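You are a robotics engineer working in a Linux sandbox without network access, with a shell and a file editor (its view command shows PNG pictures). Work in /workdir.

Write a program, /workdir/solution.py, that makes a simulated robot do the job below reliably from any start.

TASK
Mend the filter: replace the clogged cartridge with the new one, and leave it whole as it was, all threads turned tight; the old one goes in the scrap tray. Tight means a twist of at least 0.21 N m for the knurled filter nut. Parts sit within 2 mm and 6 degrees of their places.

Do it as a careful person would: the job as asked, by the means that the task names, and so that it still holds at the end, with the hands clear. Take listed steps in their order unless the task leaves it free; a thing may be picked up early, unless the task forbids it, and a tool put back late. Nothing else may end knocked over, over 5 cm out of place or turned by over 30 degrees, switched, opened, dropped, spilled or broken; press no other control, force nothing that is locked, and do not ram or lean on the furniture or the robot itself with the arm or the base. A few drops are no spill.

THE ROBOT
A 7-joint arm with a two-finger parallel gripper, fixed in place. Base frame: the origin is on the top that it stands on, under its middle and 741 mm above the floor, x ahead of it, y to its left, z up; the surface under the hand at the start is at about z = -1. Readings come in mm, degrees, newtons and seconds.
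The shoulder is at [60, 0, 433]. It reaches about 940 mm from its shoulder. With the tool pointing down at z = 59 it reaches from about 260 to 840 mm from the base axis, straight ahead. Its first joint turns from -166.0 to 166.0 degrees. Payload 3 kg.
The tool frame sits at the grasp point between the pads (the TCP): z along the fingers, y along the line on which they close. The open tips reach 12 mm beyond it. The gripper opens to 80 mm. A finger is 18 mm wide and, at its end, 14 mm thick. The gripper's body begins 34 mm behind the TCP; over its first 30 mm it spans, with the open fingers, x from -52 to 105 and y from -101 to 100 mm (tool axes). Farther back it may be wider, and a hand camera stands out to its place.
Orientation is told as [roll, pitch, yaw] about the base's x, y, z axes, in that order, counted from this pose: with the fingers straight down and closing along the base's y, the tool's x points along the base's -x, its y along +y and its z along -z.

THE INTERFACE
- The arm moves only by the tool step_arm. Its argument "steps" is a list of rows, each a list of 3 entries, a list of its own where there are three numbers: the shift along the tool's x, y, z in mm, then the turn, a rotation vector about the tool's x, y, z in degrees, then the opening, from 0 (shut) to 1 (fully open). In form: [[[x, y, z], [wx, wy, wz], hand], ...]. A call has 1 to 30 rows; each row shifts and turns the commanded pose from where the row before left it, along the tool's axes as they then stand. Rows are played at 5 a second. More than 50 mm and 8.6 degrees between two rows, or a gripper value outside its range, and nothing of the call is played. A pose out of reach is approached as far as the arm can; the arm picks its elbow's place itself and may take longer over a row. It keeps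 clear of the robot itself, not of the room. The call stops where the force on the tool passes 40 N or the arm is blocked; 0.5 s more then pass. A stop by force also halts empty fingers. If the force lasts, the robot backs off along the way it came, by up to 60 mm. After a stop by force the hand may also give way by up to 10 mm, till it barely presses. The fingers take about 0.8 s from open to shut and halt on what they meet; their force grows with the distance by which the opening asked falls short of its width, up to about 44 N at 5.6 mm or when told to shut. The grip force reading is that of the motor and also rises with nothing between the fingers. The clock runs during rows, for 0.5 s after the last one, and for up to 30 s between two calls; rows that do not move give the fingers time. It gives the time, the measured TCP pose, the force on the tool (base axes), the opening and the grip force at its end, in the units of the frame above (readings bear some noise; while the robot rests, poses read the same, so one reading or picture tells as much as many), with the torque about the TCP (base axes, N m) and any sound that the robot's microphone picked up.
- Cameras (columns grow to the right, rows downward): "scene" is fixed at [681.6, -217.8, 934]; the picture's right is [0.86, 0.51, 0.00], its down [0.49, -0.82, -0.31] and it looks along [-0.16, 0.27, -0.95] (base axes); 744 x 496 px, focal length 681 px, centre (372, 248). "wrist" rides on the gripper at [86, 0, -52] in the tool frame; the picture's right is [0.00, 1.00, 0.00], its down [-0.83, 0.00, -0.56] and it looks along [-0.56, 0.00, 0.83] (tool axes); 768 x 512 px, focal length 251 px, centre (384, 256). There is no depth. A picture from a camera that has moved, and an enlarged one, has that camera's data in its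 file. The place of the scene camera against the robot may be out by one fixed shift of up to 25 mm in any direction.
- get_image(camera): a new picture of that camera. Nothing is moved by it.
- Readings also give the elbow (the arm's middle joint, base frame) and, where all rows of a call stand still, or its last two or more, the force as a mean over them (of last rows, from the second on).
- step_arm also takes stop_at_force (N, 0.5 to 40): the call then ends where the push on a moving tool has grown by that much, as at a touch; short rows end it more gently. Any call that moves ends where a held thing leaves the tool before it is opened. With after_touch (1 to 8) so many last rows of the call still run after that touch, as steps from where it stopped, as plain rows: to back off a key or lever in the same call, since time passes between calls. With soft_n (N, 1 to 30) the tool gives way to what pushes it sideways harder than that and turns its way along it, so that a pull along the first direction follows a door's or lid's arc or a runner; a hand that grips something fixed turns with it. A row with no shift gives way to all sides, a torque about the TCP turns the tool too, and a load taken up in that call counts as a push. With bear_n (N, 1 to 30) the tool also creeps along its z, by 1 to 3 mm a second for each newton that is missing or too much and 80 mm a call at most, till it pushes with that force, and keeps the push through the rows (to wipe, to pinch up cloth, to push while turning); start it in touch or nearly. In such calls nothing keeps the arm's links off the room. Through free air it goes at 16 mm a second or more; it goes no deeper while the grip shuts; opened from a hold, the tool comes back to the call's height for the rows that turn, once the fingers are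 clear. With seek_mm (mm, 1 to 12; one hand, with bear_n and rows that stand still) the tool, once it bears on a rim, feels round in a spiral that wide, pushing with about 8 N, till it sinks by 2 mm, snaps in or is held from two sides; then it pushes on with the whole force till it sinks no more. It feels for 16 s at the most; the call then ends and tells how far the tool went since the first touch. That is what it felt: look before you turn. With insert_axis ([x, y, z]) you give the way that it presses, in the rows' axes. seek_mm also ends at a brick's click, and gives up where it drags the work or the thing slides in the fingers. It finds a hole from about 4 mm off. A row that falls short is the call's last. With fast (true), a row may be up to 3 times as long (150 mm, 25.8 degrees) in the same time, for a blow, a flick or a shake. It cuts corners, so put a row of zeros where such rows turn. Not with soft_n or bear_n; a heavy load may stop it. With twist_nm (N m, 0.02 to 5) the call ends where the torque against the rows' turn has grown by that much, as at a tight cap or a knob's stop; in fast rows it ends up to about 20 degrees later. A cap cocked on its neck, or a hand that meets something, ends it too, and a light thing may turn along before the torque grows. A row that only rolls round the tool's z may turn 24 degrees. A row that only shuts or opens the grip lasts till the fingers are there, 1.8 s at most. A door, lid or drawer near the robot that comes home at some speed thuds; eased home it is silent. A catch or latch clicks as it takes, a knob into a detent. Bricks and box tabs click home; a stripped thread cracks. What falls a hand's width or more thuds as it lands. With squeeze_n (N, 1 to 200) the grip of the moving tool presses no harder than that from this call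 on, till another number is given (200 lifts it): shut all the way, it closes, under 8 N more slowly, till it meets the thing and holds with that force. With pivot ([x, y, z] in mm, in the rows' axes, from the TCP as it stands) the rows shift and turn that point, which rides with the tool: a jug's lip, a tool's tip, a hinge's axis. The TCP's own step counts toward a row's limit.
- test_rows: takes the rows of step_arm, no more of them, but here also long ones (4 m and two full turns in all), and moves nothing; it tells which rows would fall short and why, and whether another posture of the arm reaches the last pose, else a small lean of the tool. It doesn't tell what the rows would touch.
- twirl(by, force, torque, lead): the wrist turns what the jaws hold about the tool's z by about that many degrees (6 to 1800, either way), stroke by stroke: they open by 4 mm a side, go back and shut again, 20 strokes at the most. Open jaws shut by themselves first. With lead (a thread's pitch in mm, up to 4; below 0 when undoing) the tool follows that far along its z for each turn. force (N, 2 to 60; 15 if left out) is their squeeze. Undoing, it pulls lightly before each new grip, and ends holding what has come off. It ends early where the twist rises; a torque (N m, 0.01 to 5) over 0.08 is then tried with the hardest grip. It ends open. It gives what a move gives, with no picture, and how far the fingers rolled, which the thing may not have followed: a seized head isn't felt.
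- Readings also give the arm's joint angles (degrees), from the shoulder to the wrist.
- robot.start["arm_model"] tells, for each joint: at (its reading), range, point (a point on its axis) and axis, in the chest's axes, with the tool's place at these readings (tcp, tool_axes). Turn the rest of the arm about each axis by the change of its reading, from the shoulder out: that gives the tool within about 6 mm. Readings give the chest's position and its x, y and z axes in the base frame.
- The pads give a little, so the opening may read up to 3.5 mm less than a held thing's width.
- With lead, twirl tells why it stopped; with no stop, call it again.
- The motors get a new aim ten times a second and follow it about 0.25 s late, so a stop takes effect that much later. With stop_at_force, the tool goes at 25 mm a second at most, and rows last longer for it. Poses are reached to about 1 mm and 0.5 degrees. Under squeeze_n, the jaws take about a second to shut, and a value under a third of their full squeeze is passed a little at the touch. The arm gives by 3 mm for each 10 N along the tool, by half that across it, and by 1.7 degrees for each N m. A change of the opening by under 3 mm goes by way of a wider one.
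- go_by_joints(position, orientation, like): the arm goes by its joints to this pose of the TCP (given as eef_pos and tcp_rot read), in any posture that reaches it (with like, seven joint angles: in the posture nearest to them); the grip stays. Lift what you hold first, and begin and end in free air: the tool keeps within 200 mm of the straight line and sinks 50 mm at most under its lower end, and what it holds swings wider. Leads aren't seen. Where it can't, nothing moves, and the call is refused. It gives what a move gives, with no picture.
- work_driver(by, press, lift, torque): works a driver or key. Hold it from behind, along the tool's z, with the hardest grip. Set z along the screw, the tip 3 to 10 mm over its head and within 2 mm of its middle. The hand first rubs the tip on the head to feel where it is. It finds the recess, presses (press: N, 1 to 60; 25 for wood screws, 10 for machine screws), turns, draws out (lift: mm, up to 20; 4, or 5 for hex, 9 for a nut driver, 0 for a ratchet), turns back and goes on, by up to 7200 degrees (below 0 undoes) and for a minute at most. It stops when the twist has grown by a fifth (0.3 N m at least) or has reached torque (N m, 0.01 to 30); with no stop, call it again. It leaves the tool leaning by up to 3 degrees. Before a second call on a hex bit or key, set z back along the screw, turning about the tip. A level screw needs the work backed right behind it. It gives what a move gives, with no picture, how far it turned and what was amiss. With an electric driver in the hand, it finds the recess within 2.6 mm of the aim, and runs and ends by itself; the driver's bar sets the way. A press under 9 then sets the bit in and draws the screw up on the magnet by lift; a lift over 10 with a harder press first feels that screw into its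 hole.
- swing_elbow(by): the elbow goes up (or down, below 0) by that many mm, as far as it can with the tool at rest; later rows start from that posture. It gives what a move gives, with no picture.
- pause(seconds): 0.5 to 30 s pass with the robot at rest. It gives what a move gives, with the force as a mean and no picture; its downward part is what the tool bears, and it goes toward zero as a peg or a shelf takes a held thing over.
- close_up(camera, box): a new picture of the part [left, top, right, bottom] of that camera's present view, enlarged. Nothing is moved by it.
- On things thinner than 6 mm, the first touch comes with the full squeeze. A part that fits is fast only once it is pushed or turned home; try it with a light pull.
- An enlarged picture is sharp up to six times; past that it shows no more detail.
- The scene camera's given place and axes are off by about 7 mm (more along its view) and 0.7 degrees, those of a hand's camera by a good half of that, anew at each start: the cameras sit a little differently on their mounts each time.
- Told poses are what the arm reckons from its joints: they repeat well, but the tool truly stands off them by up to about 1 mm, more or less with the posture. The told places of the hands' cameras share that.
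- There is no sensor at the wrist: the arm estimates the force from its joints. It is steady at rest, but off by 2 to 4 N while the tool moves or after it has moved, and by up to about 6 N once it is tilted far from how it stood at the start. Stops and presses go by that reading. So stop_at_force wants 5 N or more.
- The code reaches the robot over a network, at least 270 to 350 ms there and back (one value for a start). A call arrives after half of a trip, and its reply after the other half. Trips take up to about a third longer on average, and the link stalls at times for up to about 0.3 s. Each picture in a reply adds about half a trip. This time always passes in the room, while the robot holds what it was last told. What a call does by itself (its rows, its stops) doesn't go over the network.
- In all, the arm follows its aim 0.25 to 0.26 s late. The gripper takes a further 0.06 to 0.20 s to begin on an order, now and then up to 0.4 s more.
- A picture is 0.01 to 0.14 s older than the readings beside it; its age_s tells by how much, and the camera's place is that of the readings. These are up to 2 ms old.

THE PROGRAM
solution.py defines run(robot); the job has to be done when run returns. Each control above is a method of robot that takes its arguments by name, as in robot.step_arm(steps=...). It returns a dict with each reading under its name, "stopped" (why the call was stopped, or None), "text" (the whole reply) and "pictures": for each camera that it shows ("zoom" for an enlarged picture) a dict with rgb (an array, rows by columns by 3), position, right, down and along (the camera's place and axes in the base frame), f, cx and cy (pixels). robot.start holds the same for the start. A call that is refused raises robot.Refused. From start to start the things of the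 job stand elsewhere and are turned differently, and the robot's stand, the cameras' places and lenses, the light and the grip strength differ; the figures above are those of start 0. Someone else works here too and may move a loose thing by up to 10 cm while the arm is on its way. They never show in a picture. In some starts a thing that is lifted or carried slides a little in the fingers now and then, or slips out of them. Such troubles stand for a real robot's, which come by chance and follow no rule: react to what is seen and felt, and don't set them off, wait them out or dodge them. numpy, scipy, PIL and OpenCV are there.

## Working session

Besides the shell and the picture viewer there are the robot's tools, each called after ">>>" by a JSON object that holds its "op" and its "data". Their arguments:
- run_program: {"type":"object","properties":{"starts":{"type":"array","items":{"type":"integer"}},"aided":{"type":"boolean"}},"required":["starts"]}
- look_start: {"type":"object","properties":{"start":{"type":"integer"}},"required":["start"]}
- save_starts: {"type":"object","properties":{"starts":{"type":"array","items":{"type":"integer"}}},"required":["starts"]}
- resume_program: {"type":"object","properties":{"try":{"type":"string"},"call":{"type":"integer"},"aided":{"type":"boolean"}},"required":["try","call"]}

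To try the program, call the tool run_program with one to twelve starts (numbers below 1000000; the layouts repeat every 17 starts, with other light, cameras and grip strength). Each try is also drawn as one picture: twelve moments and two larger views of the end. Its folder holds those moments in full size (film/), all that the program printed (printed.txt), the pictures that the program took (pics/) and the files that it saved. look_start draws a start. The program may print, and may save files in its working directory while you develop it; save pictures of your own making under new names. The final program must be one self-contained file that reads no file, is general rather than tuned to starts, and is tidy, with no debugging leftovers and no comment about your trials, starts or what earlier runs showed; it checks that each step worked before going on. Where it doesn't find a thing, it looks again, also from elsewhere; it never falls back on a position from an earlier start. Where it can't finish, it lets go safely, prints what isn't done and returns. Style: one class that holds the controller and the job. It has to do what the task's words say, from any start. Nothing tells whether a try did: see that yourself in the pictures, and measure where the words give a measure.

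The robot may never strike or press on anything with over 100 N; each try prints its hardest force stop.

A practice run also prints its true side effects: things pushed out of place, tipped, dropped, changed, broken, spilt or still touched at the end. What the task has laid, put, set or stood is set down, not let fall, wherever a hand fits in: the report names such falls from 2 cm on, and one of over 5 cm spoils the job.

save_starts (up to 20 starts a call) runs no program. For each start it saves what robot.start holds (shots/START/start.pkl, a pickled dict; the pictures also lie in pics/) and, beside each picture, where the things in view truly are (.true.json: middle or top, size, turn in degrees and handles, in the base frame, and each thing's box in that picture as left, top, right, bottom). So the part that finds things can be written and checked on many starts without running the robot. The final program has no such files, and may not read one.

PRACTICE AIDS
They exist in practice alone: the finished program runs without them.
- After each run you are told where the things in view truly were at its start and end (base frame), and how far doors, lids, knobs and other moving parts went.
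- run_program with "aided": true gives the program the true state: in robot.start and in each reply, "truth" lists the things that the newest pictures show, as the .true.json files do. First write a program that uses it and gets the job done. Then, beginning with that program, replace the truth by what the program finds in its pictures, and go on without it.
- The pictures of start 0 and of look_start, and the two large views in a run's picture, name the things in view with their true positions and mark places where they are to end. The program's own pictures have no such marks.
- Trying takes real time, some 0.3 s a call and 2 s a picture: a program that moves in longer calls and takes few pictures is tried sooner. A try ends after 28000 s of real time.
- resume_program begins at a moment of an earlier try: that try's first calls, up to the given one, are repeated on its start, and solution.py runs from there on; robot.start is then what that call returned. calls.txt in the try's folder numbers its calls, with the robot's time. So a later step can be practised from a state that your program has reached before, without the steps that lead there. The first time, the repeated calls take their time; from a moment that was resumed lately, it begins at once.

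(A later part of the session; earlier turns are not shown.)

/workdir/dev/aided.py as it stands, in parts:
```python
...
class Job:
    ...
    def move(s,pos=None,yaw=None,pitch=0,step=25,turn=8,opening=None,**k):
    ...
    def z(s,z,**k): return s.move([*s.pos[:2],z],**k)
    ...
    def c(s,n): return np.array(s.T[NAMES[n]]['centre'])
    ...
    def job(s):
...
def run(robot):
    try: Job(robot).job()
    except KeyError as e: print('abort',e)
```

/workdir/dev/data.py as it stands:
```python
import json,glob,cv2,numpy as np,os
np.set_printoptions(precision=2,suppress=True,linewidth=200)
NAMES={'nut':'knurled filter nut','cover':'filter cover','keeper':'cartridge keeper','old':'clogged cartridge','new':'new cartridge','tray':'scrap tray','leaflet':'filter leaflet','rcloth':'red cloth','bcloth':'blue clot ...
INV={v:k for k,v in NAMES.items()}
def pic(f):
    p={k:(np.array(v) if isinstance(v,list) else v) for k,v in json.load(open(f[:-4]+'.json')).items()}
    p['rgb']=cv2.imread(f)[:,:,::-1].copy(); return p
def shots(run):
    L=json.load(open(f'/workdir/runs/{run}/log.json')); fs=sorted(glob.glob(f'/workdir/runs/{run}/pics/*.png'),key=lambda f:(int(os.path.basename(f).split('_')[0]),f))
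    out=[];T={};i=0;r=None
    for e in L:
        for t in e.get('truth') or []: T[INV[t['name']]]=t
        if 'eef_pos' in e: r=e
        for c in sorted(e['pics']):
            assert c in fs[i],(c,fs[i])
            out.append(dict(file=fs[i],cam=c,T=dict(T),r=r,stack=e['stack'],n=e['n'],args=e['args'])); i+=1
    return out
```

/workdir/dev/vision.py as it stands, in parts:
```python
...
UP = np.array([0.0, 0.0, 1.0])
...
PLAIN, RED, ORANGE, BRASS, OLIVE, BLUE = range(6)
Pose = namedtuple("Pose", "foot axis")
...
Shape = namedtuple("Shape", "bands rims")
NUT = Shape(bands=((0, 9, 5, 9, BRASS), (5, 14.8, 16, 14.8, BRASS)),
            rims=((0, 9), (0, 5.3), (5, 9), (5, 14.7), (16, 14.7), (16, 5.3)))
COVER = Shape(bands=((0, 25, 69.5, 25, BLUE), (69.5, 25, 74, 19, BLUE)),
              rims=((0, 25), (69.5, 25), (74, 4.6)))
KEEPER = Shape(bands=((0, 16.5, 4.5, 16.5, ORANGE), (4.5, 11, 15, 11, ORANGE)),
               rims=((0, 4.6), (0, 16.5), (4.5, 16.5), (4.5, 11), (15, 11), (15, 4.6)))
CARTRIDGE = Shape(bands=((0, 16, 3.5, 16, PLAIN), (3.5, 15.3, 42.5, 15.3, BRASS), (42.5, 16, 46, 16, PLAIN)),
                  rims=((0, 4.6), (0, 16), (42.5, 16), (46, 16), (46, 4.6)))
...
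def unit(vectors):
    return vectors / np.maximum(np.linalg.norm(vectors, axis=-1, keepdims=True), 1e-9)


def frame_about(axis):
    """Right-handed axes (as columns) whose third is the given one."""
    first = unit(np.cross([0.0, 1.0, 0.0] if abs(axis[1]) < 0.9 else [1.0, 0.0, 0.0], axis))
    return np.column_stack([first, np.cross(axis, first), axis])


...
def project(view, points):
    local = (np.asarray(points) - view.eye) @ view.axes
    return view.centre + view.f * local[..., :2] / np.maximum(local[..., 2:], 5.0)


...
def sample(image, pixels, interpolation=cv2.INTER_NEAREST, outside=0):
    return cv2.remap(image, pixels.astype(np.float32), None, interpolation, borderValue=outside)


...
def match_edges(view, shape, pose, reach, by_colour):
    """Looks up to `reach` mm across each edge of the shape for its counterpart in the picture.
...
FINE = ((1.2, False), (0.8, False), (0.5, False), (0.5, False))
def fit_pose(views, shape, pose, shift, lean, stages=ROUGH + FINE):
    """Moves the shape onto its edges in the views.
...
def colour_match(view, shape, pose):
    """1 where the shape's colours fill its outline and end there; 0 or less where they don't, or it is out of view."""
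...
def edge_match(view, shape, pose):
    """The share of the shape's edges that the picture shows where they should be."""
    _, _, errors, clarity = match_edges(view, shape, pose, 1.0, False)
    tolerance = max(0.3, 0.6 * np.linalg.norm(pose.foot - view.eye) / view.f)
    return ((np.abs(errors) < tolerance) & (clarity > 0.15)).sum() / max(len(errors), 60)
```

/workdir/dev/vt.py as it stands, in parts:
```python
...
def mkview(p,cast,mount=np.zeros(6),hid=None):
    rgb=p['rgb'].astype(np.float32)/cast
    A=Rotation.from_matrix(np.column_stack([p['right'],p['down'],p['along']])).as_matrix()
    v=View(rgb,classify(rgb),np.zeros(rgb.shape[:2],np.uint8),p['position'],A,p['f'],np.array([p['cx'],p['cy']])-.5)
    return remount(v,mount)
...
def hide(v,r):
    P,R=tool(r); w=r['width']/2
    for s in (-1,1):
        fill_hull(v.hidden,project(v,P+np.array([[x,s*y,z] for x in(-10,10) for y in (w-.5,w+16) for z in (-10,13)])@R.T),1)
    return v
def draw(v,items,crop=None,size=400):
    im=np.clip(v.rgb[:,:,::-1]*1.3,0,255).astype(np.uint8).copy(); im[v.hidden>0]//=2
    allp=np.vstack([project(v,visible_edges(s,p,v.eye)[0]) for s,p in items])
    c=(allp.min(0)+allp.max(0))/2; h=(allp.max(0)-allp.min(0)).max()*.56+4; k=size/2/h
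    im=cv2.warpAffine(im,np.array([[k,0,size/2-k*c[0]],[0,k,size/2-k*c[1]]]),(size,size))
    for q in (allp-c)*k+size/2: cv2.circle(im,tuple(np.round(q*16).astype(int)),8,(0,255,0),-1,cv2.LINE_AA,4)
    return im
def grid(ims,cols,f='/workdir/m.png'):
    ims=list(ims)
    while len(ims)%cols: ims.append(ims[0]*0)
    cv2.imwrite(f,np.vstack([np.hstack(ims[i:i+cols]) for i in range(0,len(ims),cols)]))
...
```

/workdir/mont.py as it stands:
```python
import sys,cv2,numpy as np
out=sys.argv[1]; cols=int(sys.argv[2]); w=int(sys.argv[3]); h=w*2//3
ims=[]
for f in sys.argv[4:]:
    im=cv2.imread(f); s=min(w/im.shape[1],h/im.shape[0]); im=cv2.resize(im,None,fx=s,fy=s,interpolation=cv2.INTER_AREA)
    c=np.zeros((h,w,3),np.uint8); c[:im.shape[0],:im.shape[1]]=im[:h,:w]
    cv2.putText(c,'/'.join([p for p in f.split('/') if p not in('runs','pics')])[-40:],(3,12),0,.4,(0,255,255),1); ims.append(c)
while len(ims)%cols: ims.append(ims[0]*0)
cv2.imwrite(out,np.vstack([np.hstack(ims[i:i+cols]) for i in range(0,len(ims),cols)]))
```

View /workdir/m.png

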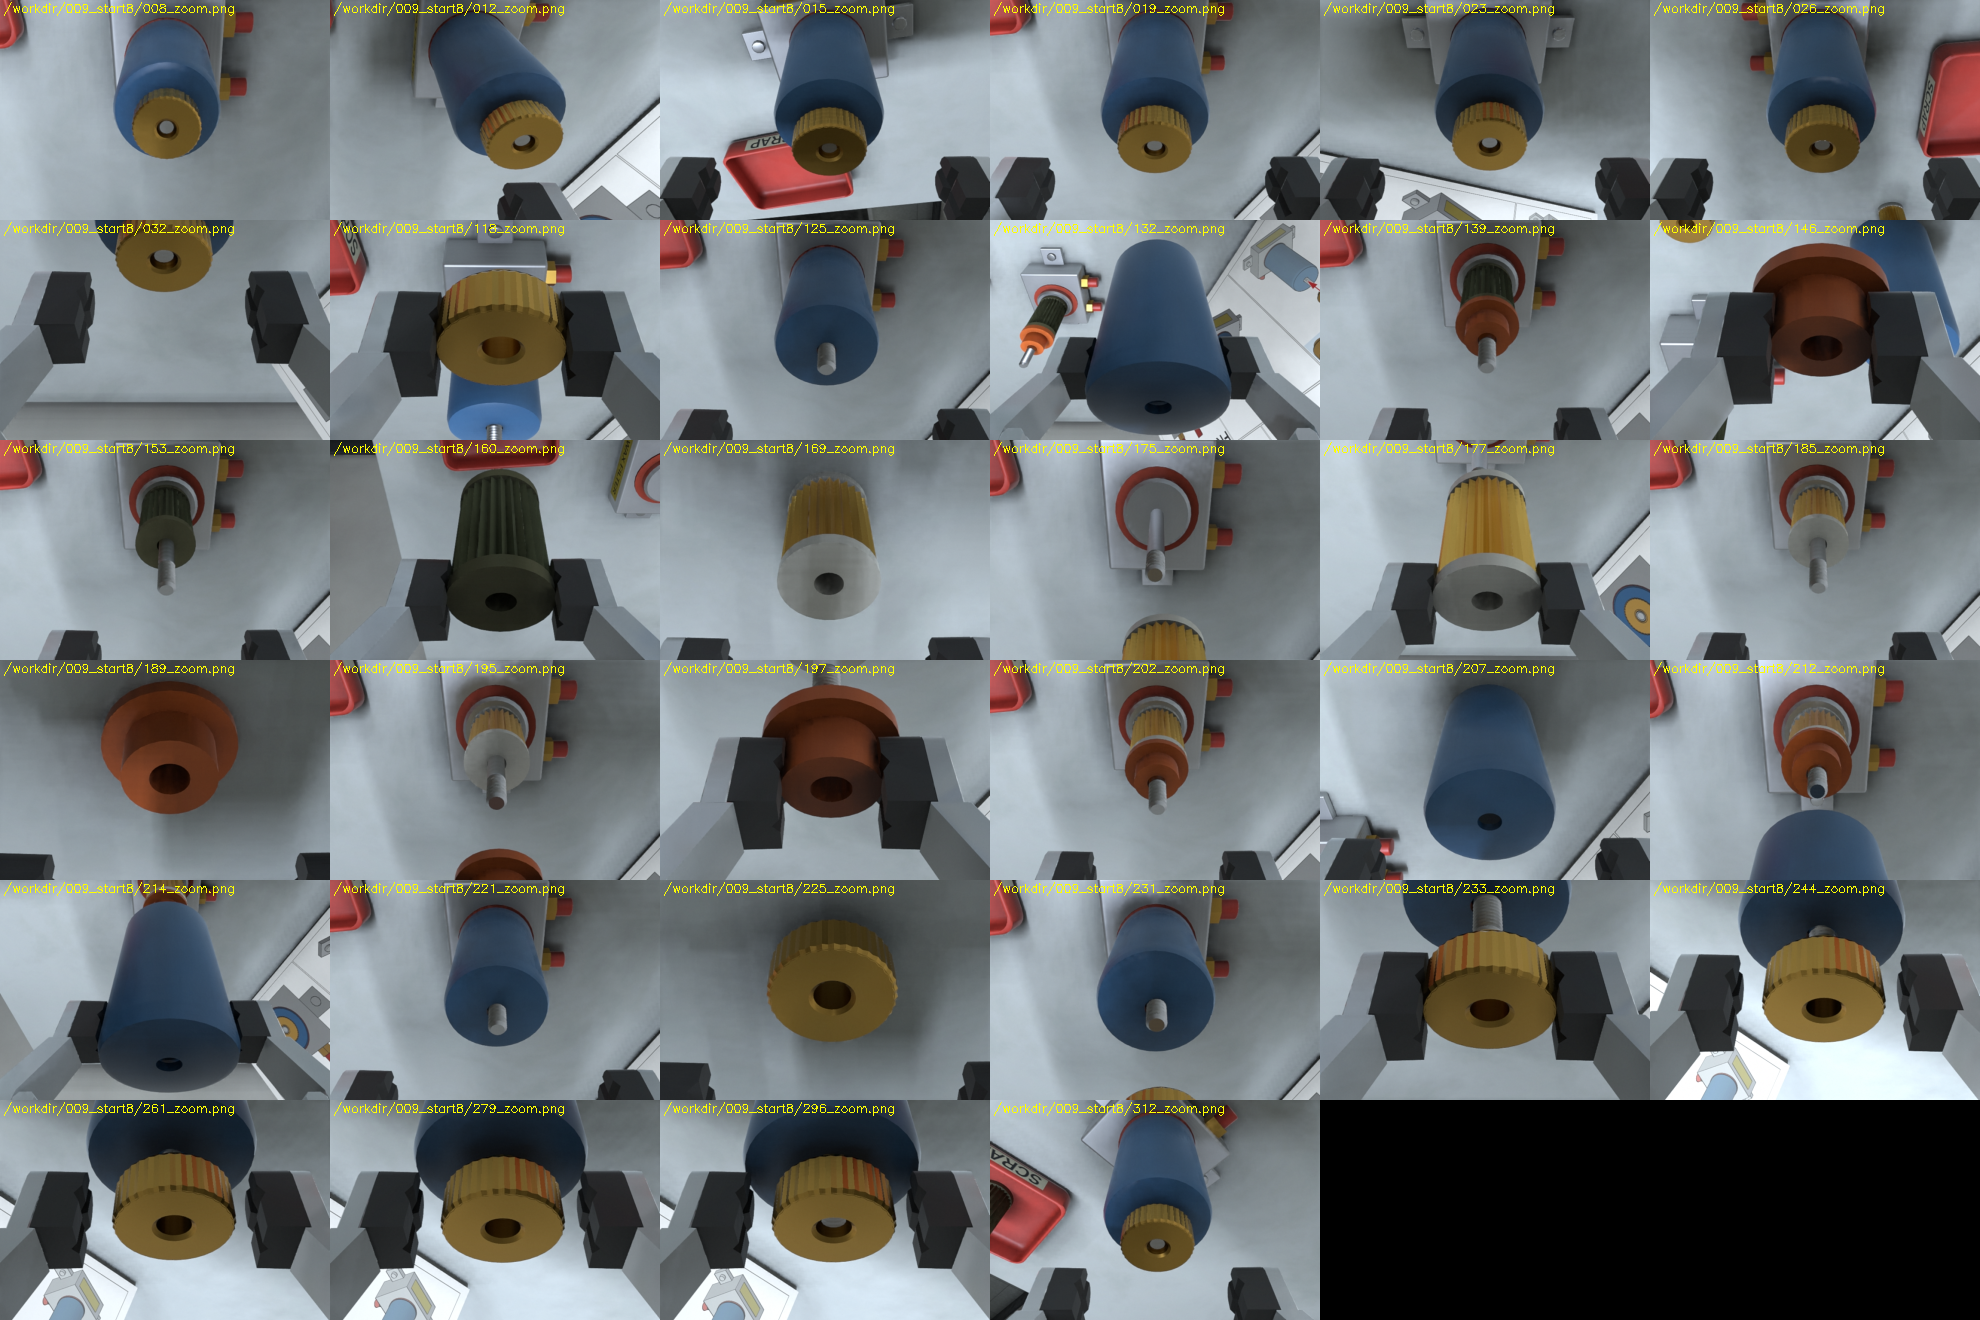

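```bash
cd /workdir/dev && cat > t4.py <<'E'
from vt import *
import pickle
H={'nut':16,'cover':74,'keeper':15,'old':46,'new':46}
OLD=Shape(((0,16,3.5,16,OLIVE),(3.5,15.3,42.5,15.3,OLIVE),(42.5,16,46,16,OLIVE)),CARTRIDGE.rims)
SH={'nut':NUT,'cover':COVER,'keeper':KEEPER,'new':CARTRIDGE,'old':OLD}
C=pickle.load(open('cal.pkl','rb'))
ims=[]
for s in (8,13):
  for n in ('nut','cover','keeper','new'):
    S=shots(f'009_start{s}'); cast,x=C[s]
    for e in S:
        if e['cam']=='zoom' and e['stack'][1]=='pick' and n in e['T'] and np.linalg.norm(np.array(e['T'][n]['centre'][:2])-e['r']['eef_pos'][:2])<5:
            v=mkview(pic(e['file']),cast,x[:6]); p=Pose(np.array(e['T'][n]['centre'])-[0,0,H[n]/2],UP)
            q=fit_pose([v],SH[n],p,[10,10,.01],.01); print(n,s,q.foot-p.foot); ims.append(draw(v,[(SH[n],q)],size=480)); break
grid(ims,4)
E
python3 t4.py
```

```text
nut 8 [-1.92  0.13 -0.  ]
cover 8 [ 2.84  0.32 -0.  ]
keeper 8 [-1.08 -0.36  0.  ]
new 8 [-1.27  0.21  0.  ]
nut 13 [ 0.39  0.44 -0.  ]
cover 13 [ 0.42 -0.21 -0.  ]
keeper 13 [0.91 0.33 0.  ]
new 13 [ 0.4 -0.5  0. ]
```

View /workdir/m.png

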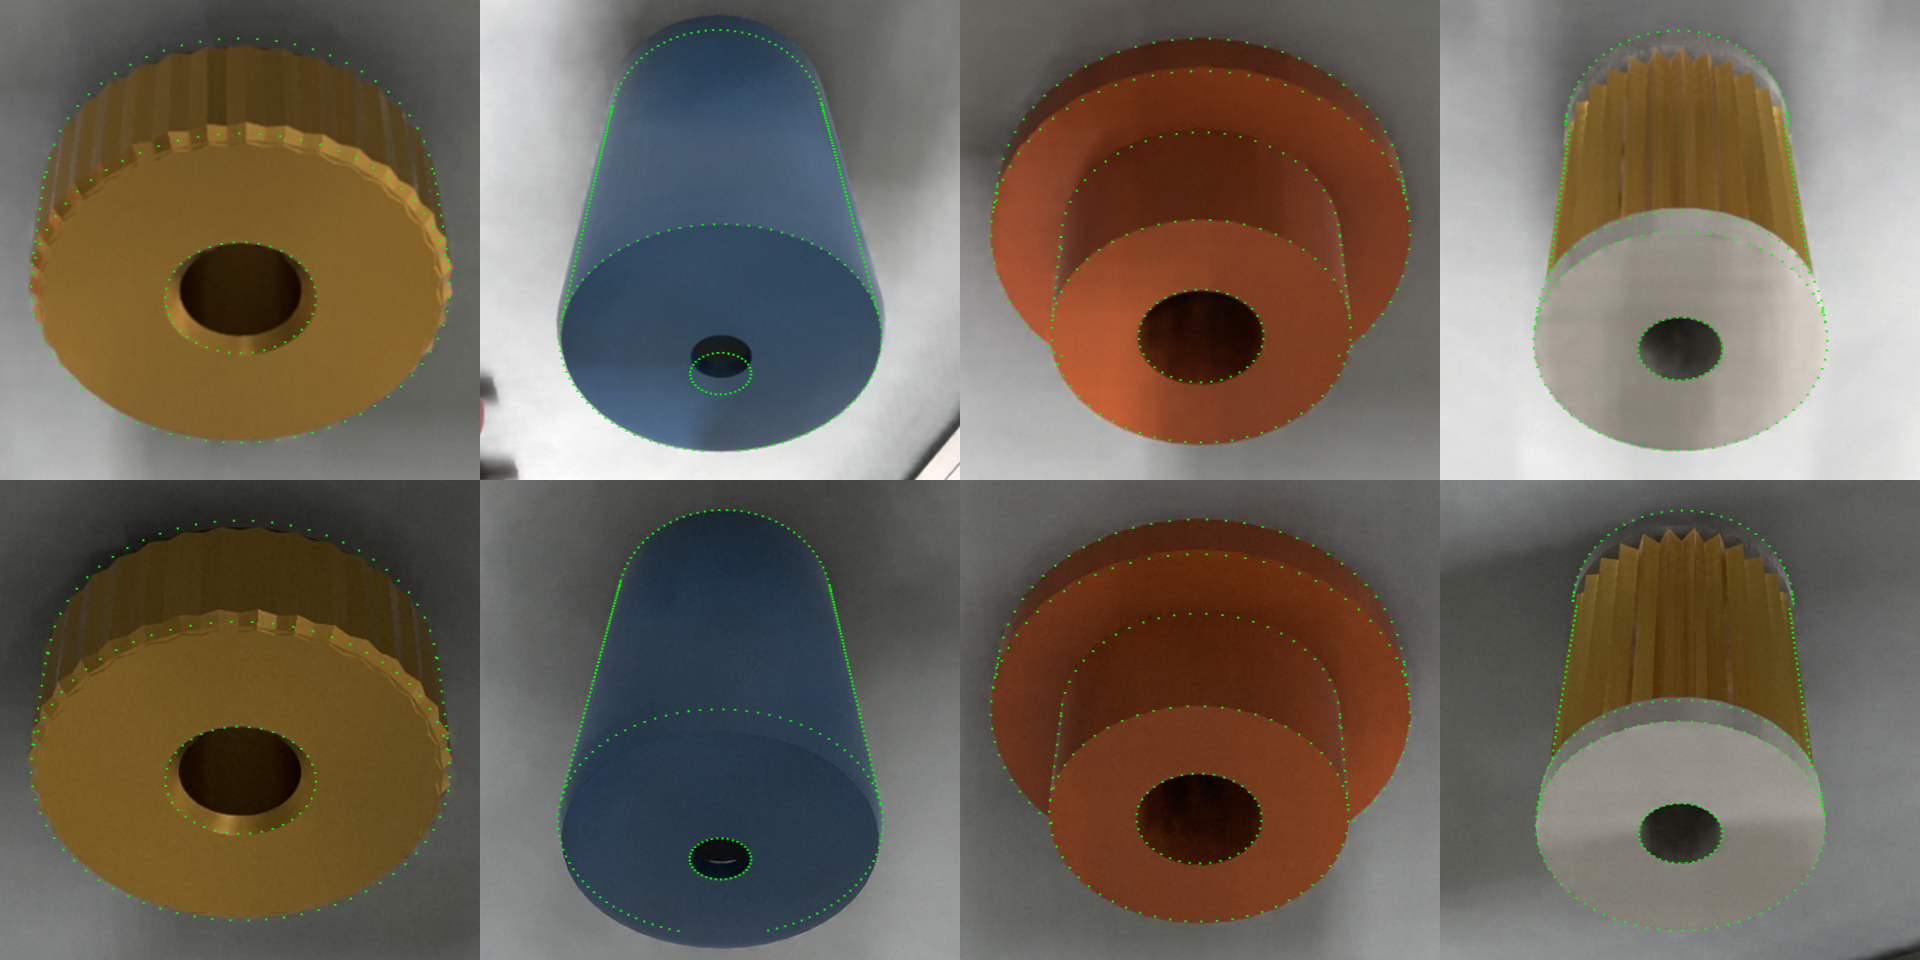

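```bash
cd /workdir/dev && cat > t5.py <<'E'
from vt import *
import pickle
H={'nut':16,'cover':74,'keeper':15,'old':46,'new':46}
SH={'nut':Shape(((0,9,5.5,9,BRASS),(5.5,14.7,15.2,14.7,BRASS),(15.2,14.7,16,14.2,BRASS)),((5.7,14.7),(15.4,14.7),(16,5.3),(15,4.3))),
 'cover':Shape(((0,25,70,25,BLUE),(70,25,72.5,24,BLUE),(72.5,24,74,4.6,BLUE)),((0,25),(72.5,24),(74,4.6))),
 'keeper':Shape(((0,16.5,4,16.5,ORANGE),(4,11,15,11,ORANGE)),((0,16.5),(4,16.5),(4,11),(15,11),(15,4.6))),'new':Shape(CARTRIDGE.bands,CARTRIDGE.rims[1:])}
C=pickle.load(open('cal.pkl','rb'))
for n in SH:
  D=[]
  for s in (0,5,8,9,13,14):
    S=shots(f'009_start{s}'); cast,x=C[s]
    for e in S:
        if e['cam']=='zoom' and e['stack'][1] in('pick','park','fit') and n in e['T'] and np.linalg.norm(np.array(e['T'][n]['centre'][:2])-e['r']['eef_pos'][:2])<5 and (e['stack'][1]=='pick' or e['T'][n]['centre'][2]>115):
            v=hide(mkview(pic(e['file']),cast,x[:6]),e['r']); p=Pose(np.array(e['T'][n]['centre'])-[0,0,H[n]/2],UP)
            D.append([v,fit_pose([v],SH[n],p,[10,10,.5],.3),p,e['stack'][1]])
  sh=SH[n]; rims=np.array(sh.rims,float)
  for it in range(12):
    A=[];B=[];W=[]
    for d in D:
        v,p=d[:2]; d[1]=p=fit_pose([v],sh,p,3,1,FINE[1:])
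        P,N,E,Cc=match_edges(v,sh,p,1.0,False); F=frame_about(p.axis); L=(P-p.foot)@F; hr=np.c_[L[:,2],np.hypot(L[:,0],L[:,1])]
        J=np.zeros((len(P),len(rims),2))
        for k,rim in enumerate(rims):
            m=np.abs(hr-rim).max(1)<1e-6; J[m,k,0]=N[m]@p.axis; J[m,k,1]=(N[m]*(unit(L[m]*[1,1,0])@F.T)).sum(1)
        A.append(J.reshape(len(P),-1));B.append(E);W.append(Cc/(1+(E/.3)**2))
    A,B,W=map(np.concatenate,(A,B,W)); reg=np.where(np.c_[np.isin(rims[:,0],(0,H[n])),np.zeros(len(rims))].ravel(),1e18,1)
    rims=np.round(rims+np.linalg.solve(A.T*W@A+np.diag(reg),-A.T@(W*B)).reshape(-1,2),3); sh=Shape(sh.bands,tuple(map(tuple,rims)))
  print(n,len(D),rims.tolist())
  for k in ('pick','park','fit'):
    X=np.array([np.r_[d[1].foot-d[2].foot,np.degrees(d[1].axis[:2]),edge_match(d[0],sh,d[1]),colour_match(d[0],sh,d[1])] for d in D if d[3]==k])
    if len(X): print('  ',k,X.mean(0),X.std(0))
E
python3 t5.py; python3 - <<'E'
import sys; sys.path.insert(0,'/workdir/dev')
from data import *
import subprocess
S=shots('009_start2'); f=[x['file'] for x in S if x['cam']=='zoom'][-2:]
f+=['/workdir/runs/009_start8/pics/175_zoom.png']
print(S[-1]['T']['nut'])
subprocess.run(['python3','/workdir/mont.py','/workdir/m.png','3','640']+f)
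E
```

```text
{'name': 'knurled filter nut', 'centre': [713.0, 44.0, 7.0], 'size': [30.0, 30.0, 16.0], 'yaw': -7.0, 'tilt': 180, 'foot_top_z': [-1.0, 15.0]}Traceback (most recent call last):
  File "/workdir/dev/t5.py", line 25, in <module>
    A.append(J.reshape(len(P),-1));B.append(E);W.append(Cc/(1+(E/.3)**2))
             ~~~~~~~~~^^^^^^^^^^^
ValueError: cannot reshape array of size 0 into shape (0,newaxis)
```

View /workdir/m.png

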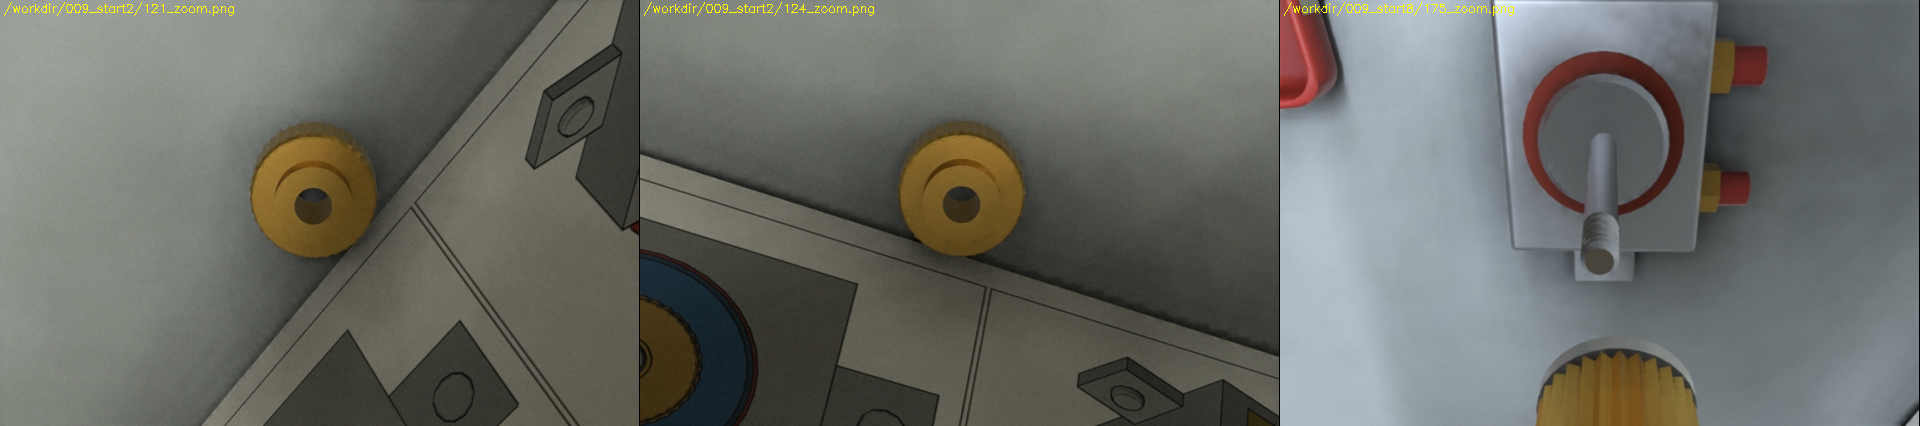

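```bash
cd /workdir/dev && sed -i 's/J.reshape(len(P),-1)/J.reshape(len(P),2*len(rims))/' t5.py && sed -i 's/^  sh=SH\[n\]; rims/  D=[d for d in D if colour_match(d[0],SH[n],d[1])>.5]; sh=SH[n]; rims/' t5.py && python3 t5.py
```

```text
nut 22 [[5.928, 14.594], [15.067, 14.642], [16.0, 5.219], [15.0, 4.3]]
   pick [-0.54 -0.41  1.04 -0.17 -0.22  0.84  0.96] [1.19 1.41 0.23 0.4  0.28 0.03 0.  ]
   park [-1.63 -0.26  1.11 -0.3   0.02  0.85  0.94] [0.83 0.97 0.19 0.18 0.36 0.03 0.02]
   fit [-0.62 -0.08 -0.09 -0.58  0.02  0.7   0.89] [0.96 1.14 1.1  0.23 0.18 0.24 0.06]
cover 25 [[-0.0, 25.083], [72.982, 23.838], [74.0, 4.543]]
   pick [ 0.14  0.3  -0.24 -0.2  -0.08  0.93  0.94] [0.53 1.06 0.15 0.08 0.07 0.04 0.04]
   park [-0.14 -0.15  0.55  0.03  0.07  0.88  0.81] [0.88 0.77 1.   0.33 0.08 0.21 0.09]
   fit [ 0.42 -0.3  -0.32 -0.14  0.06  0.97  0.85] [0.66 1.02 0.44 0.13 0.3  0.03 0.08]
keeper 24 [[-0.0, 16.496], [4.027, 16.5], [4.088, 11.055], [15.0, 11.022], [15.0, 4.615]]
   pick [-0.16 -0.38  0.36 -0.1  -0.02  0.95  0.99] [0.66 0.8  0.17 0.06 0.05 0.01 0.  ]
   park [-0.32  0.01  0.29 -0.09  0.01  0.97  0.98] [0.61 0.78 0.24 0.07 0.19 0.02 0.01]
   fit [-0.16 -0.13  0.27  0.04  0.01  0.8   0.97] [0.55 0.89 0.35 0.14 0.14 0.28 0.02]
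new 18 [[0.0, 15.417], [41.952, 15.756], [46.0, 15.779], [46.0, 4.534]]
   pick [-1.47 -0.66  1.32  0.13 -0.    0.92  0.92] [1.03 1.26 0.1  0.13 0.09 0.02 0.01]
   fit [-1.69 -0.19  1.14  0.12  0.04  0.51  0.88] [0.89 0.92 0.83 0.08 0.11 0.41 0.07]
```

```bash
cd /workdir && python3 - <<'E'
import pickle,numpy as np,json
np.set_printoptions(precision=1,suppress=True,linewidth=200)
d=pickle.load(open('shots/0/start.pkl','rb')); print(d['arm_model'])
for s in range(17):
    d=pickle.load(open(f'shots/{s}/start.pkl','rb')); T={}
    for c in('scene','wrist'):
        j=json.load(open(f'shots/{s}/pics/000_{c}.true.json'))
        for t in (j if isinstance(j,list) else j['things']): T[t['name']]=t
    f=np.array(T['filter cover']['centre'][:2])
    print(s,d['eef_pos'],f,[(k[:6],(np.array(T[k]['centre'][:2])-f).tolist(),T[k]['yaw']) for k in('scrap tray','new cartridge','filter leaflet')])
E
grep -rh "test_rows" runs/*/calls.txt | head -3; grep -rh -i "fall short\|would" runs/00[2-7]*/printed.txt | cut -c1-400 | head -5
```

```text
{'at': [0.59, -12.29, -0.24, 149.06, -0.12, 42.97, 0.47], 'range': [[-164.0, 164.0], [-99.0, 99.0], [-164.0, 164.0], [6.0, 174.0], [-164.0, 164.0], [-33.0, 179.0], [-209.0, 119.0]], 'point': [[60.0, 0.0, 0.0], [60.0, 0.0, 0.0], [-7.3, -0.7, 308.8], [73.3, -0.2, 326.4], [396.5, 2.0, 103.1], [396.5, 2.0, 103.1], [484.9, 2.6, -3.5]], 'axis': [[0.0, 0.0, 1.0], [-0.0104, 0.9999, 0.0], [-0.2129, -0.0022, 0.9771], [-0.0062, 1.0, 0.0009], [0.6849, 0.0049, -0.7286], [-0.0077, 1.0, -0.0005], [0.0045, -0.0004, -1.0]], 'slides': [False, False, False, False, False, False, False], 'tcp': [485.4, 2.6, -103.5], 'tool_axes': [[-1.0, 0.0005, -0.0045], [0.0005, 1.0, -0.0004], [0.0045, -0.0004, -1.0]]}
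0 [485.3, 2.7, 329.4] [610.  39.] [('scrap ', [-150.0, 10.0], 0.0), ('new ca', [-57.0, -117.0], 94.0), ('filter', [38.0, 254.0], -16.0)]
1 [457.7, 160.8, 324.9] [660.  39.] [('scrap ', [-150.0, 10.0], 0.0), ('new ca', [61.0, -130.0], 3.0), ('filter', [-50.0, 244.0], -5.0)]Traceback (most recent call last):
  File "<stdin>", line 10, in <module>
KeyError: 'filter leaflet'
```

```bash
cd /workdir && python3 - <<'E'
import pickle,numpy as np,json
np.set_printoptions(precision=1,suppress=True,linewidth=200)
for s in range(17):
    d=pickle.load(open(f'shots/{s}/start.pkl','rb')); T={}
    for c in('scene','wrist'):
        j=json.load(open(f'shots/{s}/pics/000_{c}.true.json'))
        for t in (j if isinstance(j,list) else j['things']): T[t['name']]=t
    f=np.array(T['filter cover']['centre'][:2])
    print(s,np.round(d['eef_pos']),f,*[(*(np.array(T[k]['centre'][:2])-f).astype(int).tolist(),int(T[k]['yaw'])) for k in('scrap tray','new cartridge','filter leaflet') if k in T])
E
cd dev; python3 - <<'E'
from data import *
import subprocess
f=[]
for s in (0,9,13,14): f+=[x['file'] for x in shots(f'009_start{s}')[2:5]]
subprocess.run(['python3','/workdir/mont.py','/workdir/m.png','3','500']+f)
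E
```

```text
0 [485.   3. 329.] [610.  39.] (-150, 10, 0) (-57, -117, 94) (38, 254, -16)
1 [458. 161. 325.] [660.  39.] (-150, 10, 0) (61, -130, 3) (-50, 244, -5)
2 [ 417. -175.  360.] [610. -61.] (-45, -104, -50) (-120, 17, 171)
3 [ 439. -205.  323.] [660. -11.] (-134, -164, -179) (22, -96, 48)
4 [522. -65. 398.] [610.  39.] (-174, -107, 131) (-47, -139, -125) (38, 179, 12)
5 [488. 171. 355.] [760.  89.] (-150, 10, 0) (-92, -127, 154)
6 [444. 332. 349.] [660.  89.] (-141, -15, 160) (-185, -145, -112) (113, 286, 0)
7 [ 428. -261.  344.] [660. -11.] (-150, 10, 0) (-10, -117, -166)Traceback (most recent call last):
  File "<stdin>", line 9, in <module>
KeyError: 'centre'
```

View /workdir/m.png

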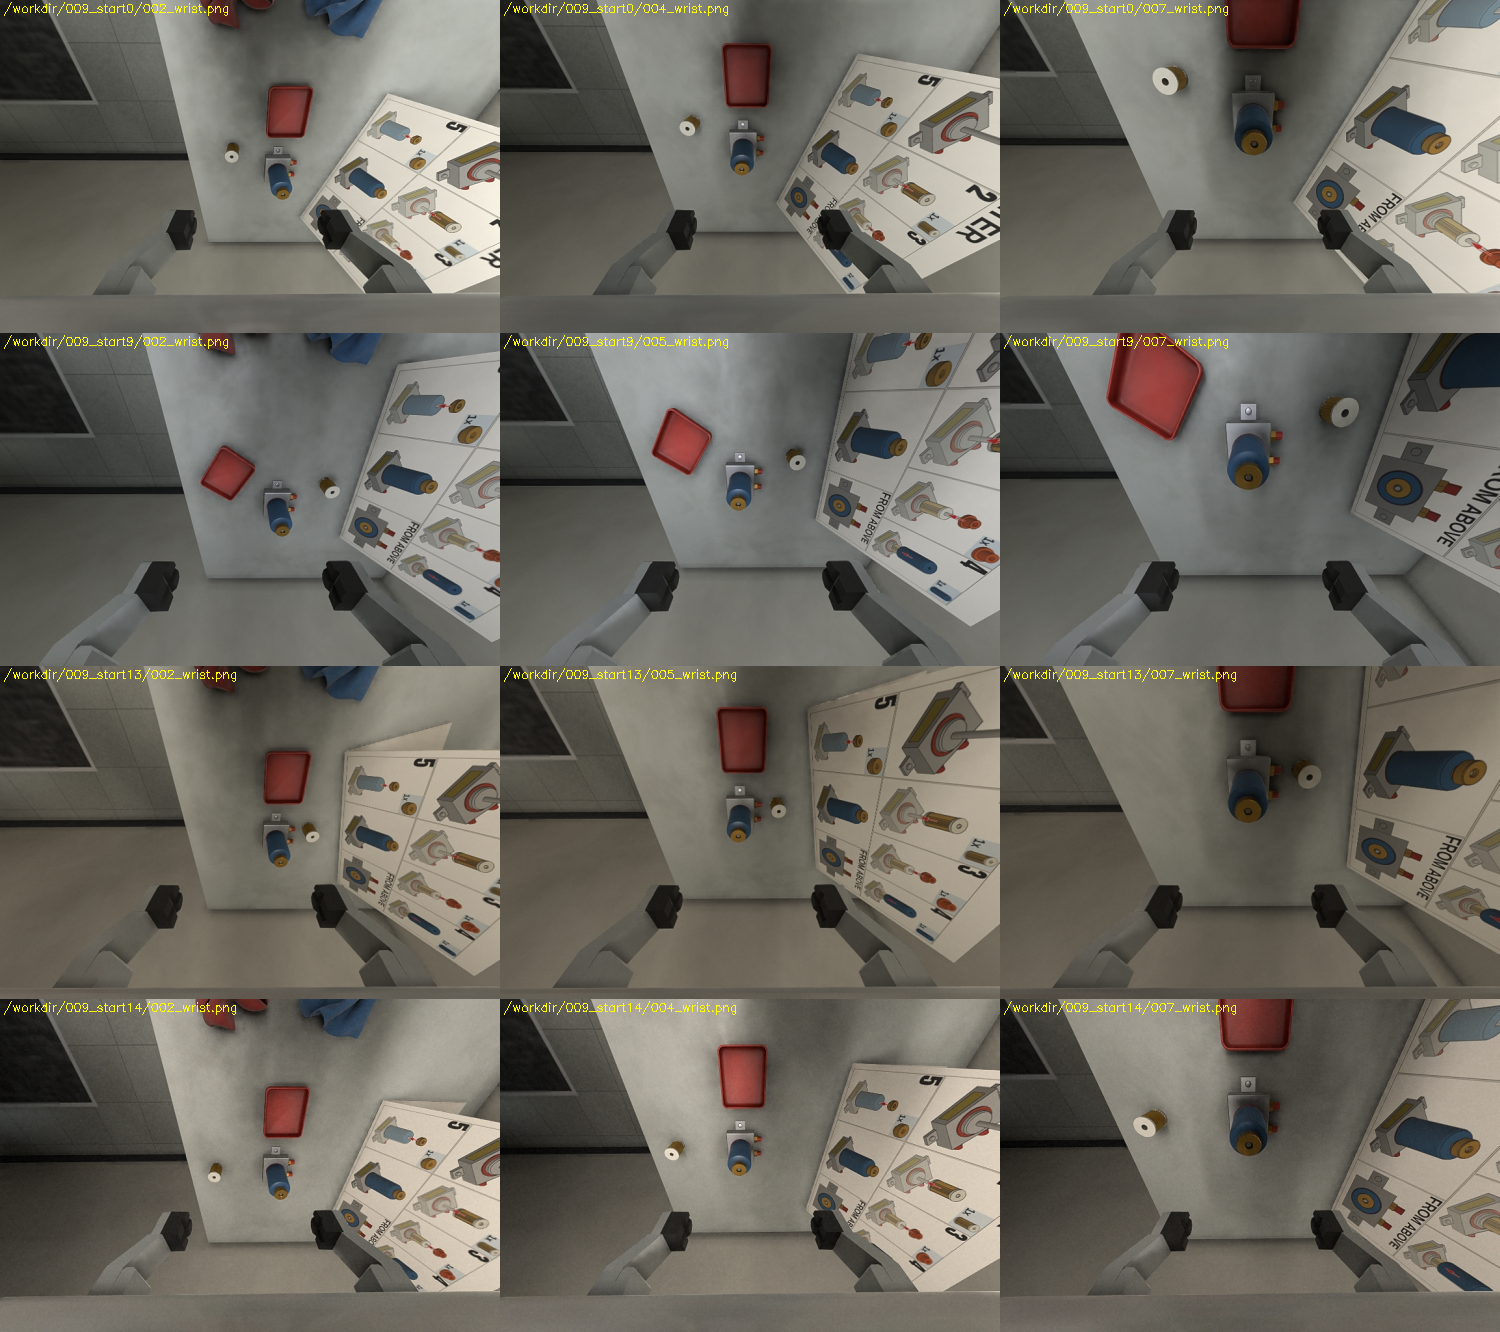

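```bash
cd /workdir && python3 - <<'E'
src=open('dev/aided.py').read().split('    def job(s):')[0]
src+='''    def job(s):
        X,Y=s.c('nut')[:2]; P=[X+150,Y-110] if X<650 else [X-250,Y-60]
        s.move([*P,330],opening=40); s.z(90)
        r=s.robot.test_rows(steps=[[[0,0,10],[0,20,0],.5]]); print({k:v for k,v in r.items() if k!='truth'})
        r=s.robot.test_rows(steps=[[[0,0,10],[0,0,0],.5],[[-300,0,10],[0,60,0],.5]]); print({k:v for k,v in r.items() if k!='truth'})
        for yaw,ps in ((-90,(45,55,65,75)),(90,(-20,-30,-40,-55))):
            s.move(yaw=yaw,turn=20)
            for p in ps:
                s.z(90,pitch=p); st=s.z(5,pitch=p,step=4,stop_at_force=6); print(yaw,p,bool(st),s.r['eef_pos'],s.r['tcp_rot'],s.r['ft_force'],s.r['joint angles']); s.z(90,pitch=p)
            s.z(90)
def run(robot): Job(robot).job()
'''
open('solution.py','w').write(src)
import pickle,numpy as np
np.set_printoptions(precision=1,suppress=True)
for k,v in pickle.load(open('dev/cal.pkl','rb')).items(): print(k,v[1])
E
```

```text
0 [ -5.4   2.2  -4.6  -0.3   0.3   0.3 610.2  40.7]
2 [  0.9   2.6  -3.2  -0.6  -0.1  -0.2 609.8 -61. ]
4 [ -1.   -0.   -5.7  -0.2  -0.2  -0.2 609.   40. ]
5 [  1.7  -4.1  12.6   0.    0.4   0.2 759.8  88. ]
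8 [ -1.    2.8   2.6  -0.3  -0.3   0.1 759.4 -11.2]
9 [ -0.8  -2.   12.6  -0.3   0.2   0.2 610.5 -61.9]
13 [  1.9  -0.7   2.5  -0.3  -0.    0.2 661.   39. ]
14 [ -1.5   1.7  -6.2   0.2   0.3   0.4 760.3 -12.2]
```

>>> {"op": "run_program", "data": {"starts": [0], "aided": true}}

```text
start 0: the program ran to its end; ended at 75 s after 32 calls; force stops 0; side effects: none; picture: runs/010_start0/film.png
truly, at the start (base frame, mm): new cartridge middle [553.0, -78.0, 22.0], turned 94.0 degrees; filter cover middle [610.0, 39.0, 61.0], turned 0.0 degrees; knurled filter nut middle [610.0, 39.0, 106.0], turned 0.0 degrees; scrap tray top [460.0, 49.0, 3.0], turned 180.0 degrees; scrap tray middle [460.0, 49.0, 10.0], turned 0.0 degrees; red cloth middle [241.0, -47.0, 16.0], its own corners [[302.0, -57.0, -1.0], [230.0, -118.0, 1.0], [193.0, -23.0, -1.0], [192.0, -45.0, 59.0]], 20% lying open; filter leaflet middle [648.0, 293.0, 131.0], turned -16.0 degrees; blue cloth middle [241.0, 128.0, 15.0], its own corners [[238.0, 183.0, -1.0], [208.0, 139.0, -1.0], [244.0, 48.0, 1.0], [312.0, 134.0, 0.0]], 24% lying open
truly, at the end (base frame, mm): new cartridge middle [553.0, -78.0, 22.0], turned 94.0 degrees; filter cover middle [610.0, 39.0, 61.0], turned 0.0 degrees; scrap tray top [460.0, 49.0, 3.0], turned 180.0 degrees; scrap tray middle [460.0, 49.0, 10.0], turned 0.0 degrees; filter leaflet middle [648.0, 293.0, 131.0], turned -16.0 degrees
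{'stopped': None, 'text': 'every row is in reach', 'every row is in reach': '', 'pictures': {}}
{'stopped': None, 'text': 'would fall short: row 2 (row 2: the arm is stretched; short by 248.0 mm and 50.0 degrees; no clear posture reaches the last pose from here)', 'would fall short': 'row 2 (row 2: the arm is stretched; short by 248.0 mm and 50.0 degrees; no clear posture reaches the last pose from here)', 'pictures': {}}
-90 45 True [759.3, -71.2, 13.1] [0.0, 44.9, -90.0] [0.6, 1.2, 1.9] [-18.2, 79.2, 5.0, 55.6, 41.5, 67.1, 49.0]
-90 55 True [759.9, -71.1, 14.8] [0.1, 54.9, -89.8] [1.8, 0.9, 1.8] [-21.9, 87.6, 8.7, 42.9, 42.9, 77.6, 49.5]
   stop 31.0 None [757.8 -71.5  32.8]
-90 65 False [757.8, -71.5, 32.8] [0.4, 64.7, -89.9] [2.4, 0.8, 2.2] [-24.8, 97.8, 15.7, 26.3, 41.6, 88.8, 53.5]
   stop 35.6 None [755.8 -71.   79.6]
-90 75 False [755.8, -71.0, 79.6] [0.1, 74.9, -90.0] [2.4, 0.3, 1.3] [-28.1, 96.5, 21.0, 27.2, 43.5, 95.8, 54.9]
90 -20 True [755.8, -71.0, 13.7] [0.2, -19.9, 89.9] [0.9, 0.0, 1.0] [-31.3, 73.8, 29.1, 73.7, -13.7, 43.2, -99.8]
90 -30 True [756.1, -70.1, 14.1] [0.2, -30.2, 89.9] [1.3, 0.3, 1.1] [-35.5, 78.3, 34.3, 69.4, -8.2, 48.7, -107.4]
90 -40 True [756.1, -70.3, 22.2] [0.2, -39.7, 89.5] [1.2, -0.8, 0.9] [-38.7, 81.9, 38.4, 65.3, -3.3, 55.0, -112.6]
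90 -55 True [756.3, -70.9, 49.1] [0.0, -55.0, 89.9] [1.3, 0.5, 0.6] [-41.8, 87.6, 44.4, 56.9, 3.3, 67.9, -118.3]
```

```bash
cd /workdir/dev && cat > t6.py <<'E'
from vt import *
import pickle
C=pickle.load(open('cal.pkl','rb')); s=9; S=shots(f'009_start{s}'); cast,x=C[s]
ims=[]
for i,z in ((4,23),(4,11),(4,3)):
    v=mkview(pic(S[i]['file']),cast,x[:6]); g=np.arange(-90,90,.3); X,Y=np.meshgrid(g,g,indexing='ij')
    im=np.clip(sample(v.rgb,project(v,np.dstack([X+x[6],Y+x[7],X*0+z])),cv2.INTER_CUBIC)[:,:,::-1]*1.3,0,255).astype(np.uint8).copy()
    for k in range(-80,81,20):
        p=int((k+90)/.3); im[p,::4]=(0,255,0); im[::4,p]=(0,255,0); cv2.putText(im,str(k),(p,10),0,.35,(0,255,255)); cv2.putText(im,str(k),(0,p),0,.35,(0,255,255))
    ims.append(im)
grid(ims,3)
E
python3 t6.py
```

```text
(no output)
```

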